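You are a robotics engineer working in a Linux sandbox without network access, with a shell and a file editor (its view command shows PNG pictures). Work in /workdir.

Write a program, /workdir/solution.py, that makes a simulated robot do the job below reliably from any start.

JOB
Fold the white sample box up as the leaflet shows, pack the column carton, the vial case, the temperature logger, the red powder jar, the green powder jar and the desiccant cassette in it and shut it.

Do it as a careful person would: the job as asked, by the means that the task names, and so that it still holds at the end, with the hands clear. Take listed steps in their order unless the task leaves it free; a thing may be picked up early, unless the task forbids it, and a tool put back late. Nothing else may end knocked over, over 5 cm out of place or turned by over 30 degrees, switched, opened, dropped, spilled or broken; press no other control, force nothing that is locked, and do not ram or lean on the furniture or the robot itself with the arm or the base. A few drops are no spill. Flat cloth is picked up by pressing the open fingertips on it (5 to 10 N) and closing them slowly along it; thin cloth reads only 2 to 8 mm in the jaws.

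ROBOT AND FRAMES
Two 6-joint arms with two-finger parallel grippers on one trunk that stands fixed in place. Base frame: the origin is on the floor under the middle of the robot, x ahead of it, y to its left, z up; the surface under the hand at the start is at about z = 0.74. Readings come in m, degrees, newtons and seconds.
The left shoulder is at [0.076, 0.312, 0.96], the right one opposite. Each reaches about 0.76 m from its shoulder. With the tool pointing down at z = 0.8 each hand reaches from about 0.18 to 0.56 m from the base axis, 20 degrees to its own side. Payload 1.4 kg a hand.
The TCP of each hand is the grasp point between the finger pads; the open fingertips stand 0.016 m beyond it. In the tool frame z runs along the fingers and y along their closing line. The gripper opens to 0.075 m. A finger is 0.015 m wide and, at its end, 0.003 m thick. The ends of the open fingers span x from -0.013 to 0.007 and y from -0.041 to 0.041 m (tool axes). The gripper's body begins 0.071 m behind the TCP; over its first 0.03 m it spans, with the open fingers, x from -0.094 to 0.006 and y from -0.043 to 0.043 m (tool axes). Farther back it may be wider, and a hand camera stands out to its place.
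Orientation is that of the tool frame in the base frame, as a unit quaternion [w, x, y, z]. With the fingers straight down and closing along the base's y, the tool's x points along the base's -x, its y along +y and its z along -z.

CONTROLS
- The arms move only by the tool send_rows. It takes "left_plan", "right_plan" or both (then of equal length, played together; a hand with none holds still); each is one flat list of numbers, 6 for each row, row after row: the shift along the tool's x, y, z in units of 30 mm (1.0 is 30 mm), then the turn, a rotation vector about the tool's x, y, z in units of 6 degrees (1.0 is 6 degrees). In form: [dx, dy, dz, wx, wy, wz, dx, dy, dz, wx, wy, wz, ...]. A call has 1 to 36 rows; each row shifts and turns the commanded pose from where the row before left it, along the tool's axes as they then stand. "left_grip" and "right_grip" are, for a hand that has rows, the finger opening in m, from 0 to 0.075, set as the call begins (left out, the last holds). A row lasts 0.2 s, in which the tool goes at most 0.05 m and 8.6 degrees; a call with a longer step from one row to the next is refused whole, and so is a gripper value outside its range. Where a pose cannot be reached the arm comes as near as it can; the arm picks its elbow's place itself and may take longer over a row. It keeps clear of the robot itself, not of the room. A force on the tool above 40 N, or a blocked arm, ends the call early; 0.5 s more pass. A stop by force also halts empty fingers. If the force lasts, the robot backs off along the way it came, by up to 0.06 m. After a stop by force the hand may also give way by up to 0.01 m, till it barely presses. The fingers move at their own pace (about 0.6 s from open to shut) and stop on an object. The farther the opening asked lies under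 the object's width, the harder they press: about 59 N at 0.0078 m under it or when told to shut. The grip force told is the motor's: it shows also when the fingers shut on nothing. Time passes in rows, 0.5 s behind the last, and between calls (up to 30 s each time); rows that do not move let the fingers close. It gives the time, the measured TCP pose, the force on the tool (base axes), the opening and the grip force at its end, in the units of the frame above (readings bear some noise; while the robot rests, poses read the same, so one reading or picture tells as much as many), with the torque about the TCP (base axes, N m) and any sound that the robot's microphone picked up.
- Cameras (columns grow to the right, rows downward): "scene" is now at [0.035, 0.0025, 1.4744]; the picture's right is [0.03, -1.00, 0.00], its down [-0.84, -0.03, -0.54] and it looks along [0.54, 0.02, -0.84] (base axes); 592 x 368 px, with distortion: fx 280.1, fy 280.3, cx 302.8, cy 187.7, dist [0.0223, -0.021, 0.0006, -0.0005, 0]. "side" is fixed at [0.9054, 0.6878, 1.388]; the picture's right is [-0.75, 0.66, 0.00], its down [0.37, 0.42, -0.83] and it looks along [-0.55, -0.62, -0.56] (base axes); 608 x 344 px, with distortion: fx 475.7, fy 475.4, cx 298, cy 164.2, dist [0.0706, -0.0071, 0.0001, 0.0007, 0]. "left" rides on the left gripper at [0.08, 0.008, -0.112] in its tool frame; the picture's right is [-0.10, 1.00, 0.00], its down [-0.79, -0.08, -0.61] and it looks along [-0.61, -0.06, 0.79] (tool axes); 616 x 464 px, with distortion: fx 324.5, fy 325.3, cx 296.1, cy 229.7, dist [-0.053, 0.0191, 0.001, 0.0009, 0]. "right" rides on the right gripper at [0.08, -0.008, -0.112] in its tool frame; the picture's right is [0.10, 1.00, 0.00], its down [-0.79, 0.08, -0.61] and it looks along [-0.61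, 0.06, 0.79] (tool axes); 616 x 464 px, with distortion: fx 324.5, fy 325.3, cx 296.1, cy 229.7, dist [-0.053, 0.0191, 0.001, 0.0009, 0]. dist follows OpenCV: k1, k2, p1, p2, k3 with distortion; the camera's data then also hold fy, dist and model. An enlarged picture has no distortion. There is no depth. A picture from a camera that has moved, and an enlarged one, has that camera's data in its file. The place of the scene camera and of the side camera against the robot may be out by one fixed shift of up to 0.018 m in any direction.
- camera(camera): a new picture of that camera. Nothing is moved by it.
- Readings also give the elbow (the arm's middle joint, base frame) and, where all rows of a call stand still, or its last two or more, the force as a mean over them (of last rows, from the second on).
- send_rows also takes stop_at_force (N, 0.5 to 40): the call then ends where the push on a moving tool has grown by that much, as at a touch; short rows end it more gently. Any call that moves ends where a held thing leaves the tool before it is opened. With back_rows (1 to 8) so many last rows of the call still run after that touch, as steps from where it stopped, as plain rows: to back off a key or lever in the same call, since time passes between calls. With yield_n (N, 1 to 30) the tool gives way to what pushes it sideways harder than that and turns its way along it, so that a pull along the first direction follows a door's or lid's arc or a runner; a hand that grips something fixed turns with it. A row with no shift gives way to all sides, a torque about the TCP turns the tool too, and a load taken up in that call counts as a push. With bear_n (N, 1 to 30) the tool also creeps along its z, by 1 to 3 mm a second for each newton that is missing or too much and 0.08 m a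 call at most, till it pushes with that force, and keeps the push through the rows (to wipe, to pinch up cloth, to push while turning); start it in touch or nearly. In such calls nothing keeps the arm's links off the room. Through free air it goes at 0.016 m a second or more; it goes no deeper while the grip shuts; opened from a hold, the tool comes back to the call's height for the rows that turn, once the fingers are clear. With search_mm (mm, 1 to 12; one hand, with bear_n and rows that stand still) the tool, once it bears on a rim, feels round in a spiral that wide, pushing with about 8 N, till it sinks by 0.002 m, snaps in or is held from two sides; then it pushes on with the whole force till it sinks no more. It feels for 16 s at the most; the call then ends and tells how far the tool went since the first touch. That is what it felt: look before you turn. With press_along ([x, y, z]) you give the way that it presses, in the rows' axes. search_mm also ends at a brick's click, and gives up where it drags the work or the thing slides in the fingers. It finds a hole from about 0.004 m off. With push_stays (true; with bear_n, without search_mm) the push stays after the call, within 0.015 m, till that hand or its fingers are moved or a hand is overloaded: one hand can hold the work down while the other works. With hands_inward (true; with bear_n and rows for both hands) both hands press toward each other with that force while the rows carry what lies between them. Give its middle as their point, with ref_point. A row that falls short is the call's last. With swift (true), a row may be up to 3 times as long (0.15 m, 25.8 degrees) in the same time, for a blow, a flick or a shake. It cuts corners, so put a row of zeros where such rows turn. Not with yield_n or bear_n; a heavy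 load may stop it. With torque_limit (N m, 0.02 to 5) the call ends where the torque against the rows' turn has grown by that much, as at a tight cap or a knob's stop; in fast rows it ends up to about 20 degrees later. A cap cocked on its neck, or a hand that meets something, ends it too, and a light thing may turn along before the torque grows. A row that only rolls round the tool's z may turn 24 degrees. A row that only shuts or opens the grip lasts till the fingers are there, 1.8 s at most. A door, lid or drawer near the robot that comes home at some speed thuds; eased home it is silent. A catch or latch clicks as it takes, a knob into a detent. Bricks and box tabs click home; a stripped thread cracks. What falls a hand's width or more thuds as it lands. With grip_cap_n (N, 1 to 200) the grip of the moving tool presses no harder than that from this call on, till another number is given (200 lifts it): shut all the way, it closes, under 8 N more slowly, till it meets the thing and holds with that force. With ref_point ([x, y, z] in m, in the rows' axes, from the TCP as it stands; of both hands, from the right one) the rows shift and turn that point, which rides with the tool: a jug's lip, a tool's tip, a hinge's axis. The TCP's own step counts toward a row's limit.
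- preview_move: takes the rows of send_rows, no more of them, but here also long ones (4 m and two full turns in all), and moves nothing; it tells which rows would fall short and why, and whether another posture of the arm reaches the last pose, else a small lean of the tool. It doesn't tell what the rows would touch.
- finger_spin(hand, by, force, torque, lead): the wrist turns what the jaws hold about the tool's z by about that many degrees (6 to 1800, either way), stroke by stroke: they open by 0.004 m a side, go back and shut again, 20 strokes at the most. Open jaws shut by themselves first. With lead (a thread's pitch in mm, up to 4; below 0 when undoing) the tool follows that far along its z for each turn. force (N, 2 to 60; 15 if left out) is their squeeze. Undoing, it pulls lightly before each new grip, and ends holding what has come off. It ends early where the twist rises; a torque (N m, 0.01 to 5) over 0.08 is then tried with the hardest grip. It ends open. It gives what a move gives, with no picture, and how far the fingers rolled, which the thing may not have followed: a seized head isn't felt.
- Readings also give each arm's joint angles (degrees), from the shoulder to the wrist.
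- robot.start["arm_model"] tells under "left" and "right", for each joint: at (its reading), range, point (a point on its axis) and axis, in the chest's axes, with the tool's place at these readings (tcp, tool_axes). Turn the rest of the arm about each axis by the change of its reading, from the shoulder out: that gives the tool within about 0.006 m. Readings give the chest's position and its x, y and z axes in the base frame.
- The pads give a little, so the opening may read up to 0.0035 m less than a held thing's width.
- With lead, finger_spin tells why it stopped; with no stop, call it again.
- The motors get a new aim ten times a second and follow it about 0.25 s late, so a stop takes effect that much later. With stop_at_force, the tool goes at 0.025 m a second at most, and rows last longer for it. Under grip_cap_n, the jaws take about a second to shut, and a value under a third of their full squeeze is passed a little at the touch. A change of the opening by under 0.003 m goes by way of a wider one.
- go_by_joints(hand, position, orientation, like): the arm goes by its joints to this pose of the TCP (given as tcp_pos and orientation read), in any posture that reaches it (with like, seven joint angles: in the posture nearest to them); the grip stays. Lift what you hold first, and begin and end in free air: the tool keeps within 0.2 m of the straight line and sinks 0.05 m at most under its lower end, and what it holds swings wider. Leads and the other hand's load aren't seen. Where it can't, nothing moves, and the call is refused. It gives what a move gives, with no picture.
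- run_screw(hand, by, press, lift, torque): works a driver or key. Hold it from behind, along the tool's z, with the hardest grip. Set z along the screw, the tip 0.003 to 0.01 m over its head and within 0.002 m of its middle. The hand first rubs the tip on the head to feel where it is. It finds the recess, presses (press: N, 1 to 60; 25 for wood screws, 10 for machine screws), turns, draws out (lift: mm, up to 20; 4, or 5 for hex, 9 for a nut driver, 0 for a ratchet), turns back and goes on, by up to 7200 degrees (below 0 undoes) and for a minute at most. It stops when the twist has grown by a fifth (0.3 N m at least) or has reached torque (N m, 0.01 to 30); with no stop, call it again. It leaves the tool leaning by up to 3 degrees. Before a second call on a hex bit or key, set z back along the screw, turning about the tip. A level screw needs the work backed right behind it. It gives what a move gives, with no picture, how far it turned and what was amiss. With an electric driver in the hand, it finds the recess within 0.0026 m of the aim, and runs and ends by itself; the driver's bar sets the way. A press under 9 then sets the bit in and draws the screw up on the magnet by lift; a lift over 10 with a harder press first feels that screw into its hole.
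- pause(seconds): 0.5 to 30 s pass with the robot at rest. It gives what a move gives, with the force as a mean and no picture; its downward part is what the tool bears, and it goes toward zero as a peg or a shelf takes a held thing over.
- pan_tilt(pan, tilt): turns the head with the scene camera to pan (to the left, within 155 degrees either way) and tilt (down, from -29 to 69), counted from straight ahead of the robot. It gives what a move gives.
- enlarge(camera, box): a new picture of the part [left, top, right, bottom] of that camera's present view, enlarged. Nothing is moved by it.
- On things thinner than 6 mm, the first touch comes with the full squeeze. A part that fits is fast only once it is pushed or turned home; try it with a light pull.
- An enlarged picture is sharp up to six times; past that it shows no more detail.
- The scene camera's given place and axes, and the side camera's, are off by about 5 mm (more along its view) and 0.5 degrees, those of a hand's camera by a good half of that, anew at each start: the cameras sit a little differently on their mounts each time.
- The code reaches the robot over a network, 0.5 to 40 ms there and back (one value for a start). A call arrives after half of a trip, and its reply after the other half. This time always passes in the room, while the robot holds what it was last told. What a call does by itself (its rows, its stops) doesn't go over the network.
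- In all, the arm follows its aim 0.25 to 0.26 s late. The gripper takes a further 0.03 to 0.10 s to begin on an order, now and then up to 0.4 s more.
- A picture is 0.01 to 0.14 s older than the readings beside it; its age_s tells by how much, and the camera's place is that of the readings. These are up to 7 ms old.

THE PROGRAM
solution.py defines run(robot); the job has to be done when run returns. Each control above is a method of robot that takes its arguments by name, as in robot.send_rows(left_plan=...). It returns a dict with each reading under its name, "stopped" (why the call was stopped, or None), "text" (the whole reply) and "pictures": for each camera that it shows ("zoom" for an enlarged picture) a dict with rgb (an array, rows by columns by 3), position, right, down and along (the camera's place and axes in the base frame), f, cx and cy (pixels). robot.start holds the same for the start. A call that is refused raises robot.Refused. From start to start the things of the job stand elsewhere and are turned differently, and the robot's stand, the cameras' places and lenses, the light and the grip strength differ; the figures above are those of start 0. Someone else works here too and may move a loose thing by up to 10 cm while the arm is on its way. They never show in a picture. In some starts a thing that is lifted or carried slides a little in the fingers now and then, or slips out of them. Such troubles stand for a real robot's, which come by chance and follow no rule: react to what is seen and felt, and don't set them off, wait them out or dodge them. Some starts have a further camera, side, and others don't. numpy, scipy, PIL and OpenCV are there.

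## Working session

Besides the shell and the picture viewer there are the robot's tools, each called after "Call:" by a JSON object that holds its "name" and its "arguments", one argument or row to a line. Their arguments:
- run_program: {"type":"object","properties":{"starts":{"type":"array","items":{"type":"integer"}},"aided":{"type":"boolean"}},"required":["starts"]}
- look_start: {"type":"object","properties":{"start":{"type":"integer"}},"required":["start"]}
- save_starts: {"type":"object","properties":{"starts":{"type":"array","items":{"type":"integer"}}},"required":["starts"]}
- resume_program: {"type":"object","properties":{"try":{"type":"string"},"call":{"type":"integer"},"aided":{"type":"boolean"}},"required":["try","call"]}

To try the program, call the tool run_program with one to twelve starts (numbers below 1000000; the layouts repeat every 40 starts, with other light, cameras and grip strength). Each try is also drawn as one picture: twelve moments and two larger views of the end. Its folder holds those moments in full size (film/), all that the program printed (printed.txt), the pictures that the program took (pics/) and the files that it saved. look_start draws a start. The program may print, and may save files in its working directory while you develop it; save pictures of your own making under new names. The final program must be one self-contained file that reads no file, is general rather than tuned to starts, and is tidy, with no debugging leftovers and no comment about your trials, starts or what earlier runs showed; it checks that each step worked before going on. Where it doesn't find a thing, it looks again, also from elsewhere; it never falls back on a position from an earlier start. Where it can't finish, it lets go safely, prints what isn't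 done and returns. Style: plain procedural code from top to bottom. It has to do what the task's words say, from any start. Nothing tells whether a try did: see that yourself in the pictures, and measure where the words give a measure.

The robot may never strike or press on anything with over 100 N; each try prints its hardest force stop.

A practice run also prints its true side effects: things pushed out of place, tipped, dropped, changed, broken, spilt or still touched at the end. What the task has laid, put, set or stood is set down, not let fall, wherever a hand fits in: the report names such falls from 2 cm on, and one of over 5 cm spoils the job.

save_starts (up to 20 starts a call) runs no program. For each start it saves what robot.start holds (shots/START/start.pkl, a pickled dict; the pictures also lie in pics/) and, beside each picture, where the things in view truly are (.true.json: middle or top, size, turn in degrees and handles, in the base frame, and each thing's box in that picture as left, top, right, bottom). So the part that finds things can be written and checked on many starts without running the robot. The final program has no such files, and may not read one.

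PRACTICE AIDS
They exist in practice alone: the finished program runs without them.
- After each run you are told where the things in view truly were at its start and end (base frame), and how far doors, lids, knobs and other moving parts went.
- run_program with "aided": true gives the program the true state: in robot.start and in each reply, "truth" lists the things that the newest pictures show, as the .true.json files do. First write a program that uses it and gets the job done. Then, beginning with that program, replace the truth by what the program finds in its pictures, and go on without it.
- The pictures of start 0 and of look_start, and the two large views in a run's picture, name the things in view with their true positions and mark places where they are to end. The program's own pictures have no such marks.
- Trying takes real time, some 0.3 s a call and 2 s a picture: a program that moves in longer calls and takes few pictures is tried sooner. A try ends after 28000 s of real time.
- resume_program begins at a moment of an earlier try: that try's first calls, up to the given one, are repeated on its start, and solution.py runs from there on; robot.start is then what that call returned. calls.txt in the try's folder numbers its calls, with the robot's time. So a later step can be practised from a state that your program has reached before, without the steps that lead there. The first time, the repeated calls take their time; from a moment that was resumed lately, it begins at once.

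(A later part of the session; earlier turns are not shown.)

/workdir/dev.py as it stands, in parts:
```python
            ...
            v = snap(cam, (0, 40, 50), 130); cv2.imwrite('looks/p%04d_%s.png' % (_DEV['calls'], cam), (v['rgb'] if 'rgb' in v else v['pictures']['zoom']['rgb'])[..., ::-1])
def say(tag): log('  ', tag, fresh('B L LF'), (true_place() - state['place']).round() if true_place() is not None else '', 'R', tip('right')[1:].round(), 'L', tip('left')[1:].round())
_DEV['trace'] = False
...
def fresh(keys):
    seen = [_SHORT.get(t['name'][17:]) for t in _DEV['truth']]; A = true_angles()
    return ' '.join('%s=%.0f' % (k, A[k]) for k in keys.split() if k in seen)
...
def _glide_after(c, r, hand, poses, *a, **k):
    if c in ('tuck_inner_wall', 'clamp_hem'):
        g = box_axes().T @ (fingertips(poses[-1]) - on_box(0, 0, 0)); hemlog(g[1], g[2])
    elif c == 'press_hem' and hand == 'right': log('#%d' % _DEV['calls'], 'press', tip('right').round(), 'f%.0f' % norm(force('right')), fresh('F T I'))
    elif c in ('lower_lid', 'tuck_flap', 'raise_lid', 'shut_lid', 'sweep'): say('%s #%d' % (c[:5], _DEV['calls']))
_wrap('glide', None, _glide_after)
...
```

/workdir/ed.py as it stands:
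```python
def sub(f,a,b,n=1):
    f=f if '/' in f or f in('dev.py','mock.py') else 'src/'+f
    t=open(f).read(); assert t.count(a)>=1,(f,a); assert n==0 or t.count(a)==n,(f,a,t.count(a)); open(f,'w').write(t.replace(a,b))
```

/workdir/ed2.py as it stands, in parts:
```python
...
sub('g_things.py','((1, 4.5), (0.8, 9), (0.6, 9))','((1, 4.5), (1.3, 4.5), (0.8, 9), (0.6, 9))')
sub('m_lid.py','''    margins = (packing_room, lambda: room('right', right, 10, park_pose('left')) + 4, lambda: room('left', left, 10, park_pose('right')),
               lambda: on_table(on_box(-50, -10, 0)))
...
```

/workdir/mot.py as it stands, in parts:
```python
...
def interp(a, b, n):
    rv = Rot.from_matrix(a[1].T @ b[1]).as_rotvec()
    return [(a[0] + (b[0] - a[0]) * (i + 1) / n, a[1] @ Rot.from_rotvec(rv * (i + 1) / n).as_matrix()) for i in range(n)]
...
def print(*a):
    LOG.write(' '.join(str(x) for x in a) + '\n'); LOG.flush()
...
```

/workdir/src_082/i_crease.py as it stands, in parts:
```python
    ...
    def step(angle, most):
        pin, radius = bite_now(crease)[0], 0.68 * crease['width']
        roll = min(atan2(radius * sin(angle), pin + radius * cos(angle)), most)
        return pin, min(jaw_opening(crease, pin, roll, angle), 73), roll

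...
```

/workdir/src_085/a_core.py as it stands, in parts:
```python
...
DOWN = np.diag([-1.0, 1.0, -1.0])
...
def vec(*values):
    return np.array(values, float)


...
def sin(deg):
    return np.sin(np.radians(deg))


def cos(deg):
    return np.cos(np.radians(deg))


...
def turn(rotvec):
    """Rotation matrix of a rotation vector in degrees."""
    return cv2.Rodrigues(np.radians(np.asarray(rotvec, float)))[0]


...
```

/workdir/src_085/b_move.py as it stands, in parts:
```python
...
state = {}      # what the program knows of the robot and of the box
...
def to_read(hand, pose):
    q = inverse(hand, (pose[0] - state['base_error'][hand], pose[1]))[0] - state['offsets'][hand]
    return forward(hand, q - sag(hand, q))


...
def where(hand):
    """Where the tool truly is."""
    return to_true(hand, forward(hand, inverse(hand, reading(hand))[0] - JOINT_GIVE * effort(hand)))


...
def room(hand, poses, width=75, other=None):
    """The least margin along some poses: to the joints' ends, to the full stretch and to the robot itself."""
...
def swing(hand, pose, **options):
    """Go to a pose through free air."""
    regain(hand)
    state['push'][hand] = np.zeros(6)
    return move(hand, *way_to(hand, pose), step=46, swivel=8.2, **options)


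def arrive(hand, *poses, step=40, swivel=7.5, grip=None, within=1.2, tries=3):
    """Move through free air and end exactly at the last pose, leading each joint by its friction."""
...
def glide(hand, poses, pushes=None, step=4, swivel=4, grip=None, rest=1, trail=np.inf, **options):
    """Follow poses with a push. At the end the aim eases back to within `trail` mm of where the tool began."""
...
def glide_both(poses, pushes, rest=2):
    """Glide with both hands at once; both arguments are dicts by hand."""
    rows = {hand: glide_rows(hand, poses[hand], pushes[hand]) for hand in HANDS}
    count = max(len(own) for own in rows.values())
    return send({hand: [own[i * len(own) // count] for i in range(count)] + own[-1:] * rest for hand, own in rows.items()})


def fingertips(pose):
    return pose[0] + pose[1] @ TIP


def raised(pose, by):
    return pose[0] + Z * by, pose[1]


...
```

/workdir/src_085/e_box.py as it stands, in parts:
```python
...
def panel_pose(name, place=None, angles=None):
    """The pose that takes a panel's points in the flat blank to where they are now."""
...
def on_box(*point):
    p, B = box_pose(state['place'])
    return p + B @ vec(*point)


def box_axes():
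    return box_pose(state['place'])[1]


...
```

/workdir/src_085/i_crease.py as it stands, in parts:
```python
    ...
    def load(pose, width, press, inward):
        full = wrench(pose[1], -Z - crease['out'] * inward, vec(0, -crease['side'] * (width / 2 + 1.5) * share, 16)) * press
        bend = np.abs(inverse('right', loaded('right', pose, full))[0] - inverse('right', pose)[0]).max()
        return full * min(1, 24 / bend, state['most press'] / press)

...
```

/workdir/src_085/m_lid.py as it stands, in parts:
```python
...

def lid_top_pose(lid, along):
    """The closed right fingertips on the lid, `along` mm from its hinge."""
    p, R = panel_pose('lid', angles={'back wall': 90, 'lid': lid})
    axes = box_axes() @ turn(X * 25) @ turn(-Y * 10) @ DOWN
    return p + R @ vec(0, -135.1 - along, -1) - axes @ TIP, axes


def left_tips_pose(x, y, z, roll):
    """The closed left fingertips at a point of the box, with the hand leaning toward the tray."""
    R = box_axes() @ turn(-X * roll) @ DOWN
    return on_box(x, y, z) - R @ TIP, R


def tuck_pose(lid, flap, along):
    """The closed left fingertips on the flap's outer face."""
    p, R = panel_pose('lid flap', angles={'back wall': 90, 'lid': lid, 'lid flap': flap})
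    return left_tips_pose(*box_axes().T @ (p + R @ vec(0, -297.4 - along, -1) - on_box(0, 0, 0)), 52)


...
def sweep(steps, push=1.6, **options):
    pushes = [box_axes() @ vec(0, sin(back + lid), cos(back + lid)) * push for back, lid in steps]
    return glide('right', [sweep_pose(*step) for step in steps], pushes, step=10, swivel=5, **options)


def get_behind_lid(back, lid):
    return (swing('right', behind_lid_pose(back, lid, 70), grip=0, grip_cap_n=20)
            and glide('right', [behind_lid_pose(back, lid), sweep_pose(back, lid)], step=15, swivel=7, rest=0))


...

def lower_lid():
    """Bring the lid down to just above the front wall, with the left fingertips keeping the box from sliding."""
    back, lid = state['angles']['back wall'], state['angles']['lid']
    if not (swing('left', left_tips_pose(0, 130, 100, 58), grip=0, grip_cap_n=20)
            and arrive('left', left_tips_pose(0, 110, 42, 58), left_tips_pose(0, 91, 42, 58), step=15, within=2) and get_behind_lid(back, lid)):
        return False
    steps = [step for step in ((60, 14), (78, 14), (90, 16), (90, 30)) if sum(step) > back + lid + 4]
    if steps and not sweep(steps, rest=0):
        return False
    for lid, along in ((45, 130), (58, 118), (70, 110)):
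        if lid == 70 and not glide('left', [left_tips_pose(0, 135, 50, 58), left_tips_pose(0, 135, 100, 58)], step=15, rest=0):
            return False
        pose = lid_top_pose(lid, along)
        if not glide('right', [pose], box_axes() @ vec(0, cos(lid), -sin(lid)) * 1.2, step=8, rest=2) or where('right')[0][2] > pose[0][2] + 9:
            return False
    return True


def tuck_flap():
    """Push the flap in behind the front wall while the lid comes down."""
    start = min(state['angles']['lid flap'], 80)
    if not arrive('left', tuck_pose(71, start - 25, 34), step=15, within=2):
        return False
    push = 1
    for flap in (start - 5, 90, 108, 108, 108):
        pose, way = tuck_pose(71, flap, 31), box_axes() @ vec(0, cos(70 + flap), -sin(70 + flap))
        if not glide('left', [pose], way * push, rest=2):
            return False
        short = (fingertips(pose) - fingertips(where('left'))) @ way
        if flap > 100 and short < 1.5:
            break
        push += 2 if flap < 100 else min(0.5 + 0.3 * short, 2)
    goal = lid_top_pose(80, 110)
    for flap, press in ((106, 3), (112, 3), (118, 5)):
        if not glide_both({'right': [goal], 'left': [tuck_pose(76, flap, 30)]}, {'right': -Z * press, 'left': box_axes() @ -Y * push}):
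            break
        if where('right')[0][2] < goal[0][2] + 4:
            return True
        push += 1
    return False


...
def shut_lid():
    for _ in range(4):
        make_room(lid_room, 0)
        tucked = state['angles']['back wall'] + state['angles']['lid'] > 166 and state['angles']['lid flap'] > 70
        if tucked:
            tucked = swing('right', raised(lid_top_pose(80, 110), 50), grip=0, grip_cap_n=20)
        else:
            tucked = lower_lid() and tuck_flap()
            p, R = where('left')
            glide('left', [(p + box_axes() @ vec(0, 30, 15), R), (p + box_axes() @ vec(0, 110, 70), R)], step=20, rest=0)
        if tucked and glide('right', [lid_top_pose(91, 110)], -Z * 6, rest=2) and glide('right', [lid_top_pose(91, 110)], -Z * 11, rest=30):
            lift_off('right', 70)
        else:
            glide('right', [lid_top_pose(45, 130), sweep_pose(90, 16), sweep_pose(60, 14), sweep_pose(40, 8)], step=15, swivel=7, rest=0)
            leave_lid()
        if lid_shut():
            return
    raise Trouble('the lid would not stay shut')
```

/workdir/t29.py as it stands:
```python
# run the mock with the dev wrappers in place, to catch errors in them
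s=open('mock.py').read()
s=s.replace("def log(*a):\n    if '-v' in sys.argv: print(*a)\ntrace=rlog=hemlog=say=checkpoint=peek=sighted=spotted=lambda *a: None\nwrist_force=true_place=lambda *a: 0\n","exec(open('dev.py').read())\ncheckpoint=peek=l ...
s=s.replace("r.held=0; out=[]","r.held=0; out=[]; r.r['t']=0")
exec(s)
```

```bash
cd /workdir && python3 - <<'E'
from ed import sub
sub('m_lid.py', '''def lid_top_pose(lid, along):
    """The closed right fingertips on the lid, `along` mm from its hinge."""
    p, R = panel_pose('lid', angles={'back wall': 90, 'lid': lid})
    axes = box_axes() @ turn(X * 25) @ turn(-Y * 10) @ DOWN
''', '''def lid_top_pose(lid, along, back=90):
    """The closed right fingertips on the lid, `along` mm from its hinge."""
    p, R = panel_pose('lid', angles={'back wall': back, 'lid': lid})
    axes = box_axes() @ turn(X * np.interp(back + lid, (90, 135), (45, 25))) @ turn(-Y * 10) @ DOWN
''')
sub('m_lid.py', '''def lower_lid():
    """Bring the lid down to just above the front wall, with the left fingertips keeping the box from sliding."""
    back, lid = state['angles']['back wall'], state['angles']['lid']
    if not (swing('left', left_tips_pose(0, 130, 100, 58), grip=0, grip_cap_n=20)
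            and arrive('left', left_tips_pose(0, 110, 42, 58), left_tips_pose(0, 91, 42, 58), step=15, within=2) and get_behind_lid(back, lid)):
        return False
    steps = [step for step in ((60, 14), (78, 14), (90, 16), (90, 30)) if sum(step) > back + lid + 4]
    if steps and not sweep(steps, rest=0):
        return False
    for lid, along in ((45, 130), (58, 118), (70, 110)):
''', '''def stand_back_wall(back, lid):
    """Push the back wall upright by the lid. A lid that is already bent is pushed near its hinge, or its wings would land on the ears."""
    if lid < 22:
        steps = [step for step in ((60, 14), (78, 14), (90, 16)) if sum(step) > back + lid + 4]
        return get_behind_lid(back, lid) and sweep(steps + [(90, 30)], rest=0)
    steps = (lid, 16, back, 0), (lid + 3, 16, (back + 90) / 2, 2), (lid + 6, 16, 90, 3.5), (lid + 6, 16, 90, 3.5), (min(lid + 14, 64), 60, 90, 2)
    poses = [lid_top_pose(*step[:3]) for step in steps]
    pushes = [box_axes() @ vec(0, -cos(lid + back), -sin(lid + back - 90)) * push for lid, _, back, push in steps]
    behind = poses[0][0] - box_axes() @ Y * 30, poses[0][1]
    return (swing('right', raised(behind, 70), grip=0, grip_cap_n=20) and arrive('right', behind, step=20, within=2)
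            and glide('right', poses, pushes, step=5))


def lower_lid():
    """Bring the lid down to just above the front wall, with the left fingertips keeping the box from sliding."""
    bent = state['angles']['lid']
    if not (swing('left', left_tips_pose(0, 130, 100, 58), grip=0, grip_cap_n=20)
            and arrive('left', left_tips_pose(0, 110, 42, 58), left_tips_pose(0, 91, 42, 58), step=15, within=2)
            and stand_back_wall(state['angles']['back wall'], bent)):
        return False
    for lid, along in [step for step in ((45, 130), (58, 118)) if step[0] > bent + 14] + [(70, 110)]:
''')
sub('m_lid.py', '''    for flap in (start - 5, 90, 108, 108, 108):''', '''    for flap in (start - 5, 90, 114, 114, 114):''')
sub('m_lid.py', '''    for flap, press in ((106, 3), (112, 3), (118, 5)):
        if not glide_both({'right': [goal], 'left': [tuck_pose(76, flap, 30)]}, {'right': -Z * press, 'left': box_axes() @ -Y * push}):
            break
        if where('right')[0][2] < goal[0][2] + 4:
            return True
        push += 1
    return False
''', '''    going = glide_both({'right': [goal], 'left': [tuck_pose(76, 110, 30)]}, {'right': -Z * 3, 'left': box_axes() @ -Y * push})
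    # If the box has slid away, the flap's edge stands on the wall top; the fingertips then go down to that edge and push it off.
    reached = (fingertips(where('left')) - on_box(0, 0, 0)) @ box_axes()[:, 1]
    for farther, push in ((-6, 0), (2, 4), (8, 5), (14, 6), (20, 7)):
        if not going or where('right')[0][2] < goal[0][2] + 6:
            break
        going = glide_both({'right': [goal], 'left': [left_tips_pose(0, reached - farther, 58, 52)]},
                           {'right': box_axes() @ vec(0, 0.3 * push, -3), 'left': box_axes() @ -Y * push}, rest=3)
    return going and where('right')[0][2] < goal[0][2] + 6
''')
sub('m_lid.py', '''            tucked = lower_lid() and tuck_flap()
            p, R = where('left')
''', '''            tucked = lower_lid() and tuck_flap()
            if not tucked:
                glide('right', [where('right')], rest=0)
            p, R = where('left')
''')
E
cat > t32.py <<'E'
exec(open('off.py').read())
for d in sorted(glob.glob('runs/085_start*')):
    s,_=pickle.load(open(glob.glob(d+'/ck_s7_*.pkl')[0],'rb')); state.update(s); state['reply']={'left_opening':0,'right_opening':0}
    out=[]
    for back,lid in ((51,47),(50,26)):
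        steps=(lid,16,back),(lid+3,16,(back+90)/2),(lid+6,16,90),(min(lid+14,64),60,90)
        poses=[lid_top_pose(*s) for s in steps]; behind=poses[0][0]-box_axes()@Y*30,poses[0][1]
        out.append([round(room('right',[p],0,to_read('left',left_tips_pose(0,91,42,58)))) for p in [raised(behind,70),behind]+poses])
    print(d[8:],state['place'].round(),out)
print([np.round(vec(0,-cos(T),-sin(T-90)),2) for T in (90,98,120,143)],[np.round(vec(0,cos(L),-sin(L)),2) for L in (0,8,30,53)])
E
python3 t32.py
```

```text
_start1 [ 388. -145.   -8.] [[45, 46, 46, 49, 50, 52], [42, 42, 42, 47, 49, 53]]
_start11 [ 368. -118.   -0.] [[42, 46, 46, 47, 47, 50], [40, 42, 42, 46, 47, 50]]
_start13 [ 348. -176.   -8.] [[38, 30, 34, 42, 41, 43], [35, 28, 32, 37, 41, 44]]
_start15 [ 387. -147.   -2.] [[39, 46, 46, 52, 51, 53], [36, 42, 42, 46, 51, 54]]
_start17 [ 375. -148.   -8.] [[44, 44, 43, 42, 42, 45], [40, 40, 40, 42, 41, 45]]
_start18 [ 349. -114.   -8.] [[46, 31, 35, 43, 46, 50], [42, 29, 33, 38, 45, 50]]
_start3 [ 378. -141.   -8.] [[41, 45, 45, 51, 52, 55], [40, 41, 42, 46, 51, 55]]
_start5 [ 400. -158.   -1.] [[31, 44, 45, 54, 57, 56], [28, 41, 42, 45, 56, 52]]
_start6 [ 388. -114.   -2.] [[43, 44, 45, 54, 54, 57], [41, 41, 41, 45, 54, 57]]
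_start7 [ 382. -148.   -9.] [[44, 44, 44, 44, 45, 48], [40, 40, 40, 45, 44, 48]]
_start8 [382. -69. -10.] [[44, 38, 37, 41, 45, 51], [43, 38, 37, 38, 42, 50]]
_start9 [ 365. -146.   -8.] [[43, 44, 45, 44, 44, 47], [41, 41, 41, 44, 44, 48]]
[array([ 0., -0., -0.]), array([ 0. ,  0.1, -0.1]), array([ 0. ,  0.5, -0.5]), array([ 0. ,  0.8, -0.8])] [array([ 0.,  1., -0.]), array([ 0. ,  1. , -0.1]), array([ 0. ,  0.9, -0.5]), array([ 0. ,  0.6, -0.8])]
```

```bash
cd /workdir && python3 - <<'E'
from ed import sub
sub('m_lid.py', "vec(0, -cos(lid + back), -sin(lid + back - 90))", "vec(0, sin(back + lid), cos(back + lid))")
s=open('dev.py').read()
s=s.replace("('lower_lid', 'tuck_flap', 'raise_lid', 'shut_lid', 'sweep')","('lower_lid', 'tuck_flap', 'raise_lid', 'shut_lid', 'sweep', 'stand_back_wall')").replace("fresh('B L LF'), (true","fresh('B L LF nBE fBE'), (true")
open('dev.py','w').write(s)
E
python3 t29.py "[15]" && tail -14 log.txt && ./go.sh 45 "ck=('085_start15','s7_759'), first=7"
```

```text
15 edge 304.0 tray 62 [392, -284, 24]  [380, -200, -8]=6 [404, -144, 0] [404, -144, 0]=9   shifts 5
      col -87/26/6:15,20
  pick #0 desic [-95.  18.   0.   0.] spot [-21.  37.] o34
   sweep #0   R [-21. 168.] L [92. 44.]
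   lower #0   R [  4. 142.] L [92. 44.]
   lower #0   R [ 12. 108.] L [92. 44.]
   lower #0   R [ 12. 108.] L [135. 107.]
   lower #0   R [17. 85.] L [135. 107.]
   tuck_ #0   R [17. 85.] L [90. 81.]
   tuck_ #0   R [17. 85.] L [78. 71.]
   tuck_ #0   R [17. 85.] L [65. 69.]
   both #0   R [20. 65.] L [73. 53.]
   shut_ #0   R [20. 65.] L [183. 128.]
   shut_ #0   R [24. 45.] L [183. 128.]
   shut_ #0   R [23. 56.] L [183. 128.]
  lid_shut True 
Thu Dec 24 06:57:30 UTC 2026
```

Call:
{"name": "resume_program", "arguments": {
  "try": "085_start15",
  "call": 759,
  "aided": true
}}

```text
start 15: the program ran to its end; ended at 1576 s after 24 calls; force stops 2, the hardest at 40 N; side effects: none; picture: runs/086_start15/film.png
truly, at the start (base frame, m): white sample box middle [0.47, -0.282, 0.741], turned -163.0 degrees; column carton middle [0.583, 0.062, 0.754], turned -87.0 degrees; white sample box inside top [0.471, -0.283, 0.743], turned -163.0 degrees; vial case middle [0.513, 0.104, 0.754], turned -96.0 degrees; temperature logger middle [0.513, 0.01, 0.752], turned -10.0 degrees; red powder jar middle [0.441, 0.112, 0.754], turned -90.0 degrees; green powder jar middle [0.441, 0.012, 0.754], turned -90.0 degrees; desiccant cassette middle [0.383, 0.061, 0.753], turned -95.0 degrees; white sample box right front ear middle [0.317, -0.212, 0.741], turned to -0.0 degrees (shut 90.0, open 0.0); white sample box inner wall middle [0.421, -0.124, 0.741], turned to -0.0 degrees (shut 90.0, open 0.0); white sample box wall top middle [0.429, -0.15, 0.741], turned to -0.0 degrees (shut 90.0, open 0.0); white sample box front wall middle [0.437, -0.176, 0.741], turned to -0.0 degrees (shut 90.0, open 0.0); folded teal scrub top middle [0.519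, 0.536, 0.769], turned -89.0 degrees; folded teal scrub top middle [0.536, 0.541, 0.749], turned -91.0 degrees; white sample box right side middle [0.35, -0.319, 0.741], turned to 0.0 degrees (shut 90.0, open 0.0); white sample box left front ear middle [0.557, -0.137, 0.741], turned to -0.0 degrees (shut 90.0, open 0.0)
truly, at the end (base frame, m): white sample box middle [0.386, -0.158, 0.741], turned 177.0 degrees; column carton middle [0.456, -0.169, 0.753], turned -92.0 degrees; white sample box inside top [0.386, -0.159, 0.743], turned 177.0 degrees; vial case middle [0.402, -0.199, 0.753], turned -92.0 degrees; temperature logger middle [0.41, -0.126, 0.751], turned -95.0 degrees; red powder jar middle [0.342, -0.208, 0.753], turned -95.0 degrees; green powder jar middle [0.328, -0.161, 0.753], turned -99.0 degrees; desiccant cassette middle [0.367, -0.118, 0.752], turned -92.0 degrees; white sample box right back ear middle [0.307, -0.237, 0.766], turned to 90.1 degrees (shut 90.0, open 0.0); white sample box back wall middle [0.382, -0.245, 0.766], turned to 87.9 degrees (shut 90.0, open 0.0); white sample box left back ear middle [0.457, -0.244, 0.766], turned to 89.4 degrees (shut 90.0, open 0.0); white sample box lid middle [0.385, -0.164, 0.786], turned to 94.3 degrees (shut 90.0, open 0.0); white sample box right lid wing middle [0.29, -0.157, 0.768], turned to 92.7 degrees (shut 90.0, open 0.0); white sample box right side middle [0.284, -0.153, 0.766], turned to 89.6 degrees (shut 90.0, open 0.0); folded teal scrub top middle [0.519, 0.536, 0.769], turned -89.0 degrees; folded teal scrub top middle [0.536, 0.541, 0.749], turned -91.0 degrees
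truly, parts that move: white sample box right front ear turns from 90 (shut) to 0 (open) degrees: -0 at the start, -18.2 to 145.8 on the way, 89.6 at the end; white sample box inner wall turns from 90 (shut) to 0 (open) degrees: -0 at the start, -0.3 to 134.5 on the way, 95.2 at the end; white sample box wall top turns from 90 (shut) to 0 (open) degrees: -0 at the start, -0 to 86 on the way, 83.9 at the end; white sample box front wall turns from 90 (shut) to 0 (open) degrees: -0 at the start, -0.2 to 93 on the way, 89.4 at the end; white sample box right side turns from 90 (shut) to 0 (open) degrees: 0 at the start, 0 to 142.7 on the way, 89.6 at the end; white sample box left front ear turns from 90 (shut) to 0 (open) degrees: -0 at the start, -22.8 to 147.1 on the way, 89.6 at the end; white sample box right back ear turns from 90 (shut) to 0 (open) degrees: 0 at the start, -18.2 to 148.1 on the way, 90.1 at the end; white sample box right lid wing turns from 90 (shut) to 0 (open) degrees: 0 at the start, 0 to 159.2 on the way, 92.7 at the end
DONE
```

```bash
cd /workdir; cat runs/086_start15/log.txt | cut -c1-170; ls runs | tail -3
```

```text
   sweep #767 L=30 LF=66 [-0.  1.  0.] R [-21. 166.] L [91. 39.]
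   lower #768 L=46 LF=66 [-0.  1.  0.] R [  5. 143.] L [91. 39.]
   lower #769 L=58 LF=66 [-0.  1.  0.] R [ 15. 114.] L [91. 39.]
   lower #770 L=58 LF=66 [-0.  1.  0.] R [ 14. 114.] L [134.  98.]
   lower #771 B=90 L=71 LF=66 [-0. -0.  0.] R [18. 89.] L [134.  98.]
   tuck_ #773 L=71 LF=66 [-0. -0.  0.] R [18. 88.] L [89. 81.]
   tuck_ #774 L=77 LF=83 [-0. -1.  0.] R [17. 88.] L [77. 74.]
   tuck_ #775 L=77 LF=104 [-0. -5. -1.] R [15. 87.] L [64. 72.]
   both #776 L=86 LF=91 [ -1. -11.  -1.] R [16. 67.] L [65. 59.]
   shut_ #777 L=87 LF=90 [ -1. -11.  -1.] R [17. 66.] L [174. 129.]
   shut_ #778 L=93 LF=87 [ -1. -11.  -1.] R [18. 49.] L [173. 129.]
   shut_ #779 L=93 LF=88 [ -1. -11.  -1.] R [18. 48.] L [173. 129.]
  look #783 t1574 B=94 L=88 LF=91 (B=88 L=94) [ 387. -162.   -3.] 0.36 ERR [ 0.8 -4.5  0.1]
  lid_shut True nS=90 fS~89 nFE~90 fFE~90 nBE=90 fBE=89 F~89 T~84 I~95 B=88 L=94 nW=93 fW~92 LF~88 box [ 386. -158.   -3.]
CHECKPOINT s8_783 t 1574.0
   real 63 cpu 7
085_start8
085_start9
086_start15
```

```bash
cd /workdir && wc -l src/*.py && cat go.sh mk.sh g.py && cat src/m_lid.py
```

```text
   117 src/a_core.py
   339 src/b_move.py
    87 src/c_cam.py
   208 src/d_blank.py
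    57 src/e_box.py
   198 src/f_look.py
    55 src/f_table.py
    92 src/g_things.py
   114 src/h_shift.py
   220 src/i_crease.py
    68 src/j_ears.py
   146 src/k_front.py
   139 src/l_pack.py
   187 src/m_lid.py
    65 src/n_run.py
  2092 total
#!/bin/bash
# go.sh minutes [staged args]
echo "def run(robot): staged(robot, until=$(( $(date +%s) + 60*$1 )), $2)" > e41.py; ./mk.sh e41.py; date
#!/bin/bash
cd /workdir; cat src/*.py dev.py "$@" g.py > solution.py; python3 -m py_compile solution.py
run = guarded(run)


# ---------------------------------------------------------------- the back wall and the lid

def flap_pose(back, lid, height):
    """The right tool astride the lid's flap, with the back wall and the lid at the given angles."""
    p, R = panel_pose('lid flap', angles={**state['angles'], 'back wall': back, 'lid': lid})
    axes = R @ turn(X * 90) @ turn(-Y * 12) @ DOWN
    return p + R @ (PANELS['lid flap'][1] - Y * height) - axes @ TIP, axes


def sweep_pose(back, lid, reach=24):
    """The closed right jaws behind the lid's top end, `reach` mm past it."""
    p, R = panel_pose('lid', angles={'back wall': back, 'lid': lid})
    roll = np.interp(back + lid, (45, 100, 150), (45, 20, 10))
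    axes = box_axes() @ turn(X * roll) @ turn(-Y * np.interp(back + lid, (30, 80, 130, 165), (10, 25, 25, 10))) @ DOWN
    down = box_axes() @ turn(X * min(roll - 13, 90 - back - lid)) @ -Z
    return p + R @ vec(0, -297.4, 0) + down * reach - axes @ vec(0, 3, 16), axes


def behind_lid_pose(back, lid, up=0):
    p, R = sweep_pose(back, lid)
    return eased('right', (p + box_axes() @ vec(0, -28, up), R))


def lid_top_pose(lid, along, back=90):
    """The closed right fingertips on the lid, `along` mm from its hinge."""
    p, R = panel_pose('lid', angles={'back wall': back, 'lid': lid})
    axes = box_axes() @ turn(X * np.interp(back + lid, (90, 135), (45, 25))) @ turn(-Y * 10) @ DOWN
    return p + R @ vec(0, -135.1 - along, -1) - axes @ TIP, axes


def left_tips_pose(x, y, z, roll):
    """The closed left fingertips at a point of the box, with the hand leaning toward the tray."""
    R = box_axes() @ turn(-X * roll) @ DOWN
    return on_box(x, y, z) - R @ TIP, R


def tuck_pose(lid, flap, along):
    """The closed left fingertips on the flap's outer face."""
    p, R = panel_pose('lid flap', angles={'back wall': 90, 'lid': lid, 'lid flap': flap})
    return left_tips_pose(*box_axes().T @ (p + R @ vec(0, -297.4 - along, -1) - on_box(0, 0, 0)), 52)


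def lid_room():
    right = [sweep_pose(*step) for step in ((55, 12), (90, 15), (90, 30))] + [behind_lid_pose(40, 0), lid_top_pose(45, 130), lid_top_pose(90, 110)]
    if state['angles']['back wall'] < 25:
        right += [flap_pose(0, 0, 90), flap_pose(0, 0, 16), flap_pose(40, 14, 16), behind_lid_pose(14, 0)]
    left = left_tips_pose(-20, -10, 3, 35), left_tips_pose(0, 91, 42, 58), left_tips_pose(0, 160, 110, 58), tuck_pose(71, 102, 31)
    margins = (lambda: on_table(on_box(-50, -10, 0)), lambda: room('left', left, 10, park_pose('right')),
               lambda: room('right', right, 10, park_pose('left')) + 4, packing_room, lambda: 4 * (firmest('left', left[0], 14) - 9.5))
    return least(margin() for margin in margins)


def sweep(steps, push=1.6, **options):
    pushes = [box_axes() @ vec(0, sin(back + lid), cos(back + lid)) * push for back, lid in steps]
    return glide('right', [sweep_pose(*step) for step in steps], pushes, step=10, swivel=5, **options)


def get_behind_lid(back, lid):
    return (swing('right', behind_lid_pose(back, lid, 70), grip=0, grip_cap_n=20)
            and glide('right', [behind_lid_pose(back, lid), sweep_pose(back, lid)], step=15, swivel=7, rest=0))


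def leave_lid():
    """Draw the right hand back from behind the lid."""
    p, R = where('right')
    glide('right', [eased('right', (p + box_axes() @ vec(0, -45, 15), R))], step=25, rest=0)
    regain('right')


def raise_lid():
    """The left fingertips hold the bottom down while the right hand lifts the lid by its flap and then pushes it up from behind."""
    for attempt in range(5):
        make_room(lid_room)
        on = left_tips_pose(-20, -10, CARD, 35)
        back, lid = state['angles']['back wall'], state['angles']['lid']
        ready = (swing('left', raised(on, 90), grip=0, grip_cap_n=20)
                 and glide('left', [raised(on, 8), on, on], [np.zeros(3), np.zeros(3), -Z * firmest('left', on, 14) * 0.9 ** attempt], step=12))
        if ready and back + lid < 11:
            ready = (swing('right', flap_pose(back, lid, 90), grip=40, grip_cap_n=200) and arrive('right', flap_pose(back, lid, 16), step=20, within=2)
                     and set_grip('right', 0, rows=4, grip_cap_n=25) and opening('right') > 1)
            steps = (8, 8), (22, 14), (45, 14)
            ready = (ready and glide('right', [flap_pose(*step, 16) for step in steps],
                                     [box_axes() @ vec(0, sin(step[0]), cos(step[0])) * 1.5 for step in steps], step=10, rest=12)
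                     and glide('right', [flap_pose(24, 3, 16)], step=12, rest=0))
            p, R = where('right')
            glide('right', [(p, R), (p, R), (p - R[:, 2] * 45, R), (p - R[:, 2] * 45 + Z * 30, R)], step=12, grip=45, grip_cap_n=200, rest=0)
            back, lid = 14, 0
        if ready and get_behind_lid(back, lid):
            if sweep([step for step in ((22, 6), (35, 12), (55, 14), (75, 14), (90, 17)) if step[0] > back], rest=20):
                sweep([(75, 14), (50, 6), (40, 0)], 0, rest=0)
            leave_lid()
        lift_off('left', 95)
        look(*LID)
        if state['angles']['back wall'] > 28:
            return
    raise Trouble('the lid would not stay up')


def stand_back_wall(back, lid):
    """Push the back wall upright by the lid. A lid that is already bent is pushed near its hinge, or its wings would land on the ears."""
    if lid < 22:
        steps = [step for step in ((60, 14), (78, 14), (90, 16)) if sum(step) > back + lid + 4]
        return get_behind_lid(back, lid) and sweep(steps + [(90, 30)], rest=0)
    steps = (lid, 16, back, 0), (lid + 3, 16, (back + 90) / 2, 2), (lid + 6, 16, 90, 3.5), (lid + 6, 16, 90, 3.5), (min(lid + 14, 64), 60, 90, 2)
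    poses = [lid_top_pose(*step[:3]) for step in steps]
    pushes = [box_axes() @ vec(0, sin(back + lid), cos(back + lid)) * push for lid, _, back, push in steps]
    behind = poses[0][0] - box_axes() @ Y * 30, poses[0][1]
    return (swing('right', raised(behind, 70), grip=0, grip_cap_n=20) and arrive('right', behind, step=20, within=2)
            and glide('right', poses, pushes, step=5))


def lower_lid():
    """Bring the lid down to just above the front wall, with the left fingertips keeping the box from sliding."""
    bent = state['angles']['lid']
    if not (swing('left', left_tips_pose(0, 130, 100, 58), grip=0, grip_cap_n=20)
            and arrive('left', left_tips_pose(0, 110, 42, 58), left_tips_pose(0, 91, 42, 58), step=15, within=2)
            and stand_back_wall(state['angles']['back wall'], bent)):
        return False
    for lid, along in [step for step in ((45, 130), (58, 118)) if step[0] > bent + 14] + [(70, 110)]:
        if lid == 70 and not glide('left', [left_tips_pose(0, 135, 50, 58), left_tips_pose(0, 135, 100, 58)], step=15, rest=0):
            return False
        pose = lid_top_pose(lid, along)
        if not glide('right', [pose], box_axes() @ vec(0, cos(lid), -sin(lid)) * 1.2, step=8, rest=2) or where('right')[0][2] > pose[0][2] + 9:
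            return False
    return True


def tuck_flap():
    """Push the flap in behind the front wall while the lid comes down."""
    start = min(state['angles']['lid flap'], 80)
    if not arrive('left', tuck_pose(71, start - 25, 34), step=15, within=2):
        return False
    push = 1
    for flap in (start - 5, 90, 114, 114, 114):
        pose, way = tuck_pose(71, flap, 31), box_axes() @ vec(0, cos(70 + flap), -sin(70 + flap))
        if not glide('left', [pose], way * push, rest=2):
            return False
        short = (fingertips(pose) - fingertips(where('left'))) @ way
        if flap > 100 and short < 1.5:
            break
        push += 2 if flap < 100 else min(0.5 + 0.3 * short, 2)
    goal = lid_top_pose(80, 110)
    going = glide_both({'right': [goal], 'left': [tuck_pose(76, 110, 30)]}, {'right': -Z * 3, 'left': box_axes() @ -Y * push})
    # If the box has slid away, the flap's edge stands on the wall top; the fingertips then go down to that edge and push it off.
    reached = (fingertips(where('left')) - on_box(0, 0, 0)) @ box_axes()[:, 1]
    for farther, push in ((-6, 0), (2, 4), (8, 5), (14, 6), (20, 7)):
        if not going or where('right')[0][2] < goal[0][2] + 6:
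            break
        going = glide_both({'right': [goal], 'left': [left_tips_pose(0, reached - farther, 58, 52)]},
                           {'right': box_axes() @ vec(0, 0.3 * push, -3), 'left': box_axes() @ -Y * push}, rest=3)
    return going and where('right')[0][2] < goal[0][2] + 6


def lid_shut():
    """Look at the lid, which is open if anything in the box shows."""
    park(*HANDS)
    view = box_view(state['place'], 60)
    if any(found and norm(found['foot'] - on_box(0, 0, 0)) < 130 for found in (find_thing(name, view) for name in GOODS)):
        look(*LID)
        return False
    look(*LID, 'lid flap')
    angles = state['angles']
    return angles['back wall'] > 82 and angles['back wall'] + angles['lid'] > 175.5 and angles['lid flap'] > 70


def shut_lid():
    for _ in range(4):
        make_room(lid_room, 0)
        tucked = state['angles']['back wall'] + state['angles']['lid'] > 166 and state['angles']['lid flap'] > 70
        if tucked:
            tucked = swing('right', raised(lid_top_pose(80, 110), 50), grip=0, grip_cap_n=20)
        else:
            tucked = lower_lid() and tuck_flap()
            if not tucked:
                glide('right', [where('right')], rest=0)
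            p, R = where('left')
            glide('left', [(p + box_axes() @ vec(0, 30, 15), R), (p + box_axes() @ vec(0, 110, 70), R)], step=20, rest=0)
        if tucked and glide('right', [lid_top_pose(91, 110)], -Z * 6, rest=2) and glide('right', [lid_top_pose(91, 110)], -Z * 11, rest=30):
            lift_off('right', 70)
        else:
            glide('right', [lid_top_pose(45, 130), sweep_pose(90, 16), sweep_pose(60, 14), sweep_pose(40, 8)], step=15, swivel=7, rest=0)
            leave_lid()
        if lid_shut():
            return
    raise Trouble('the lid would not stay shut')
```

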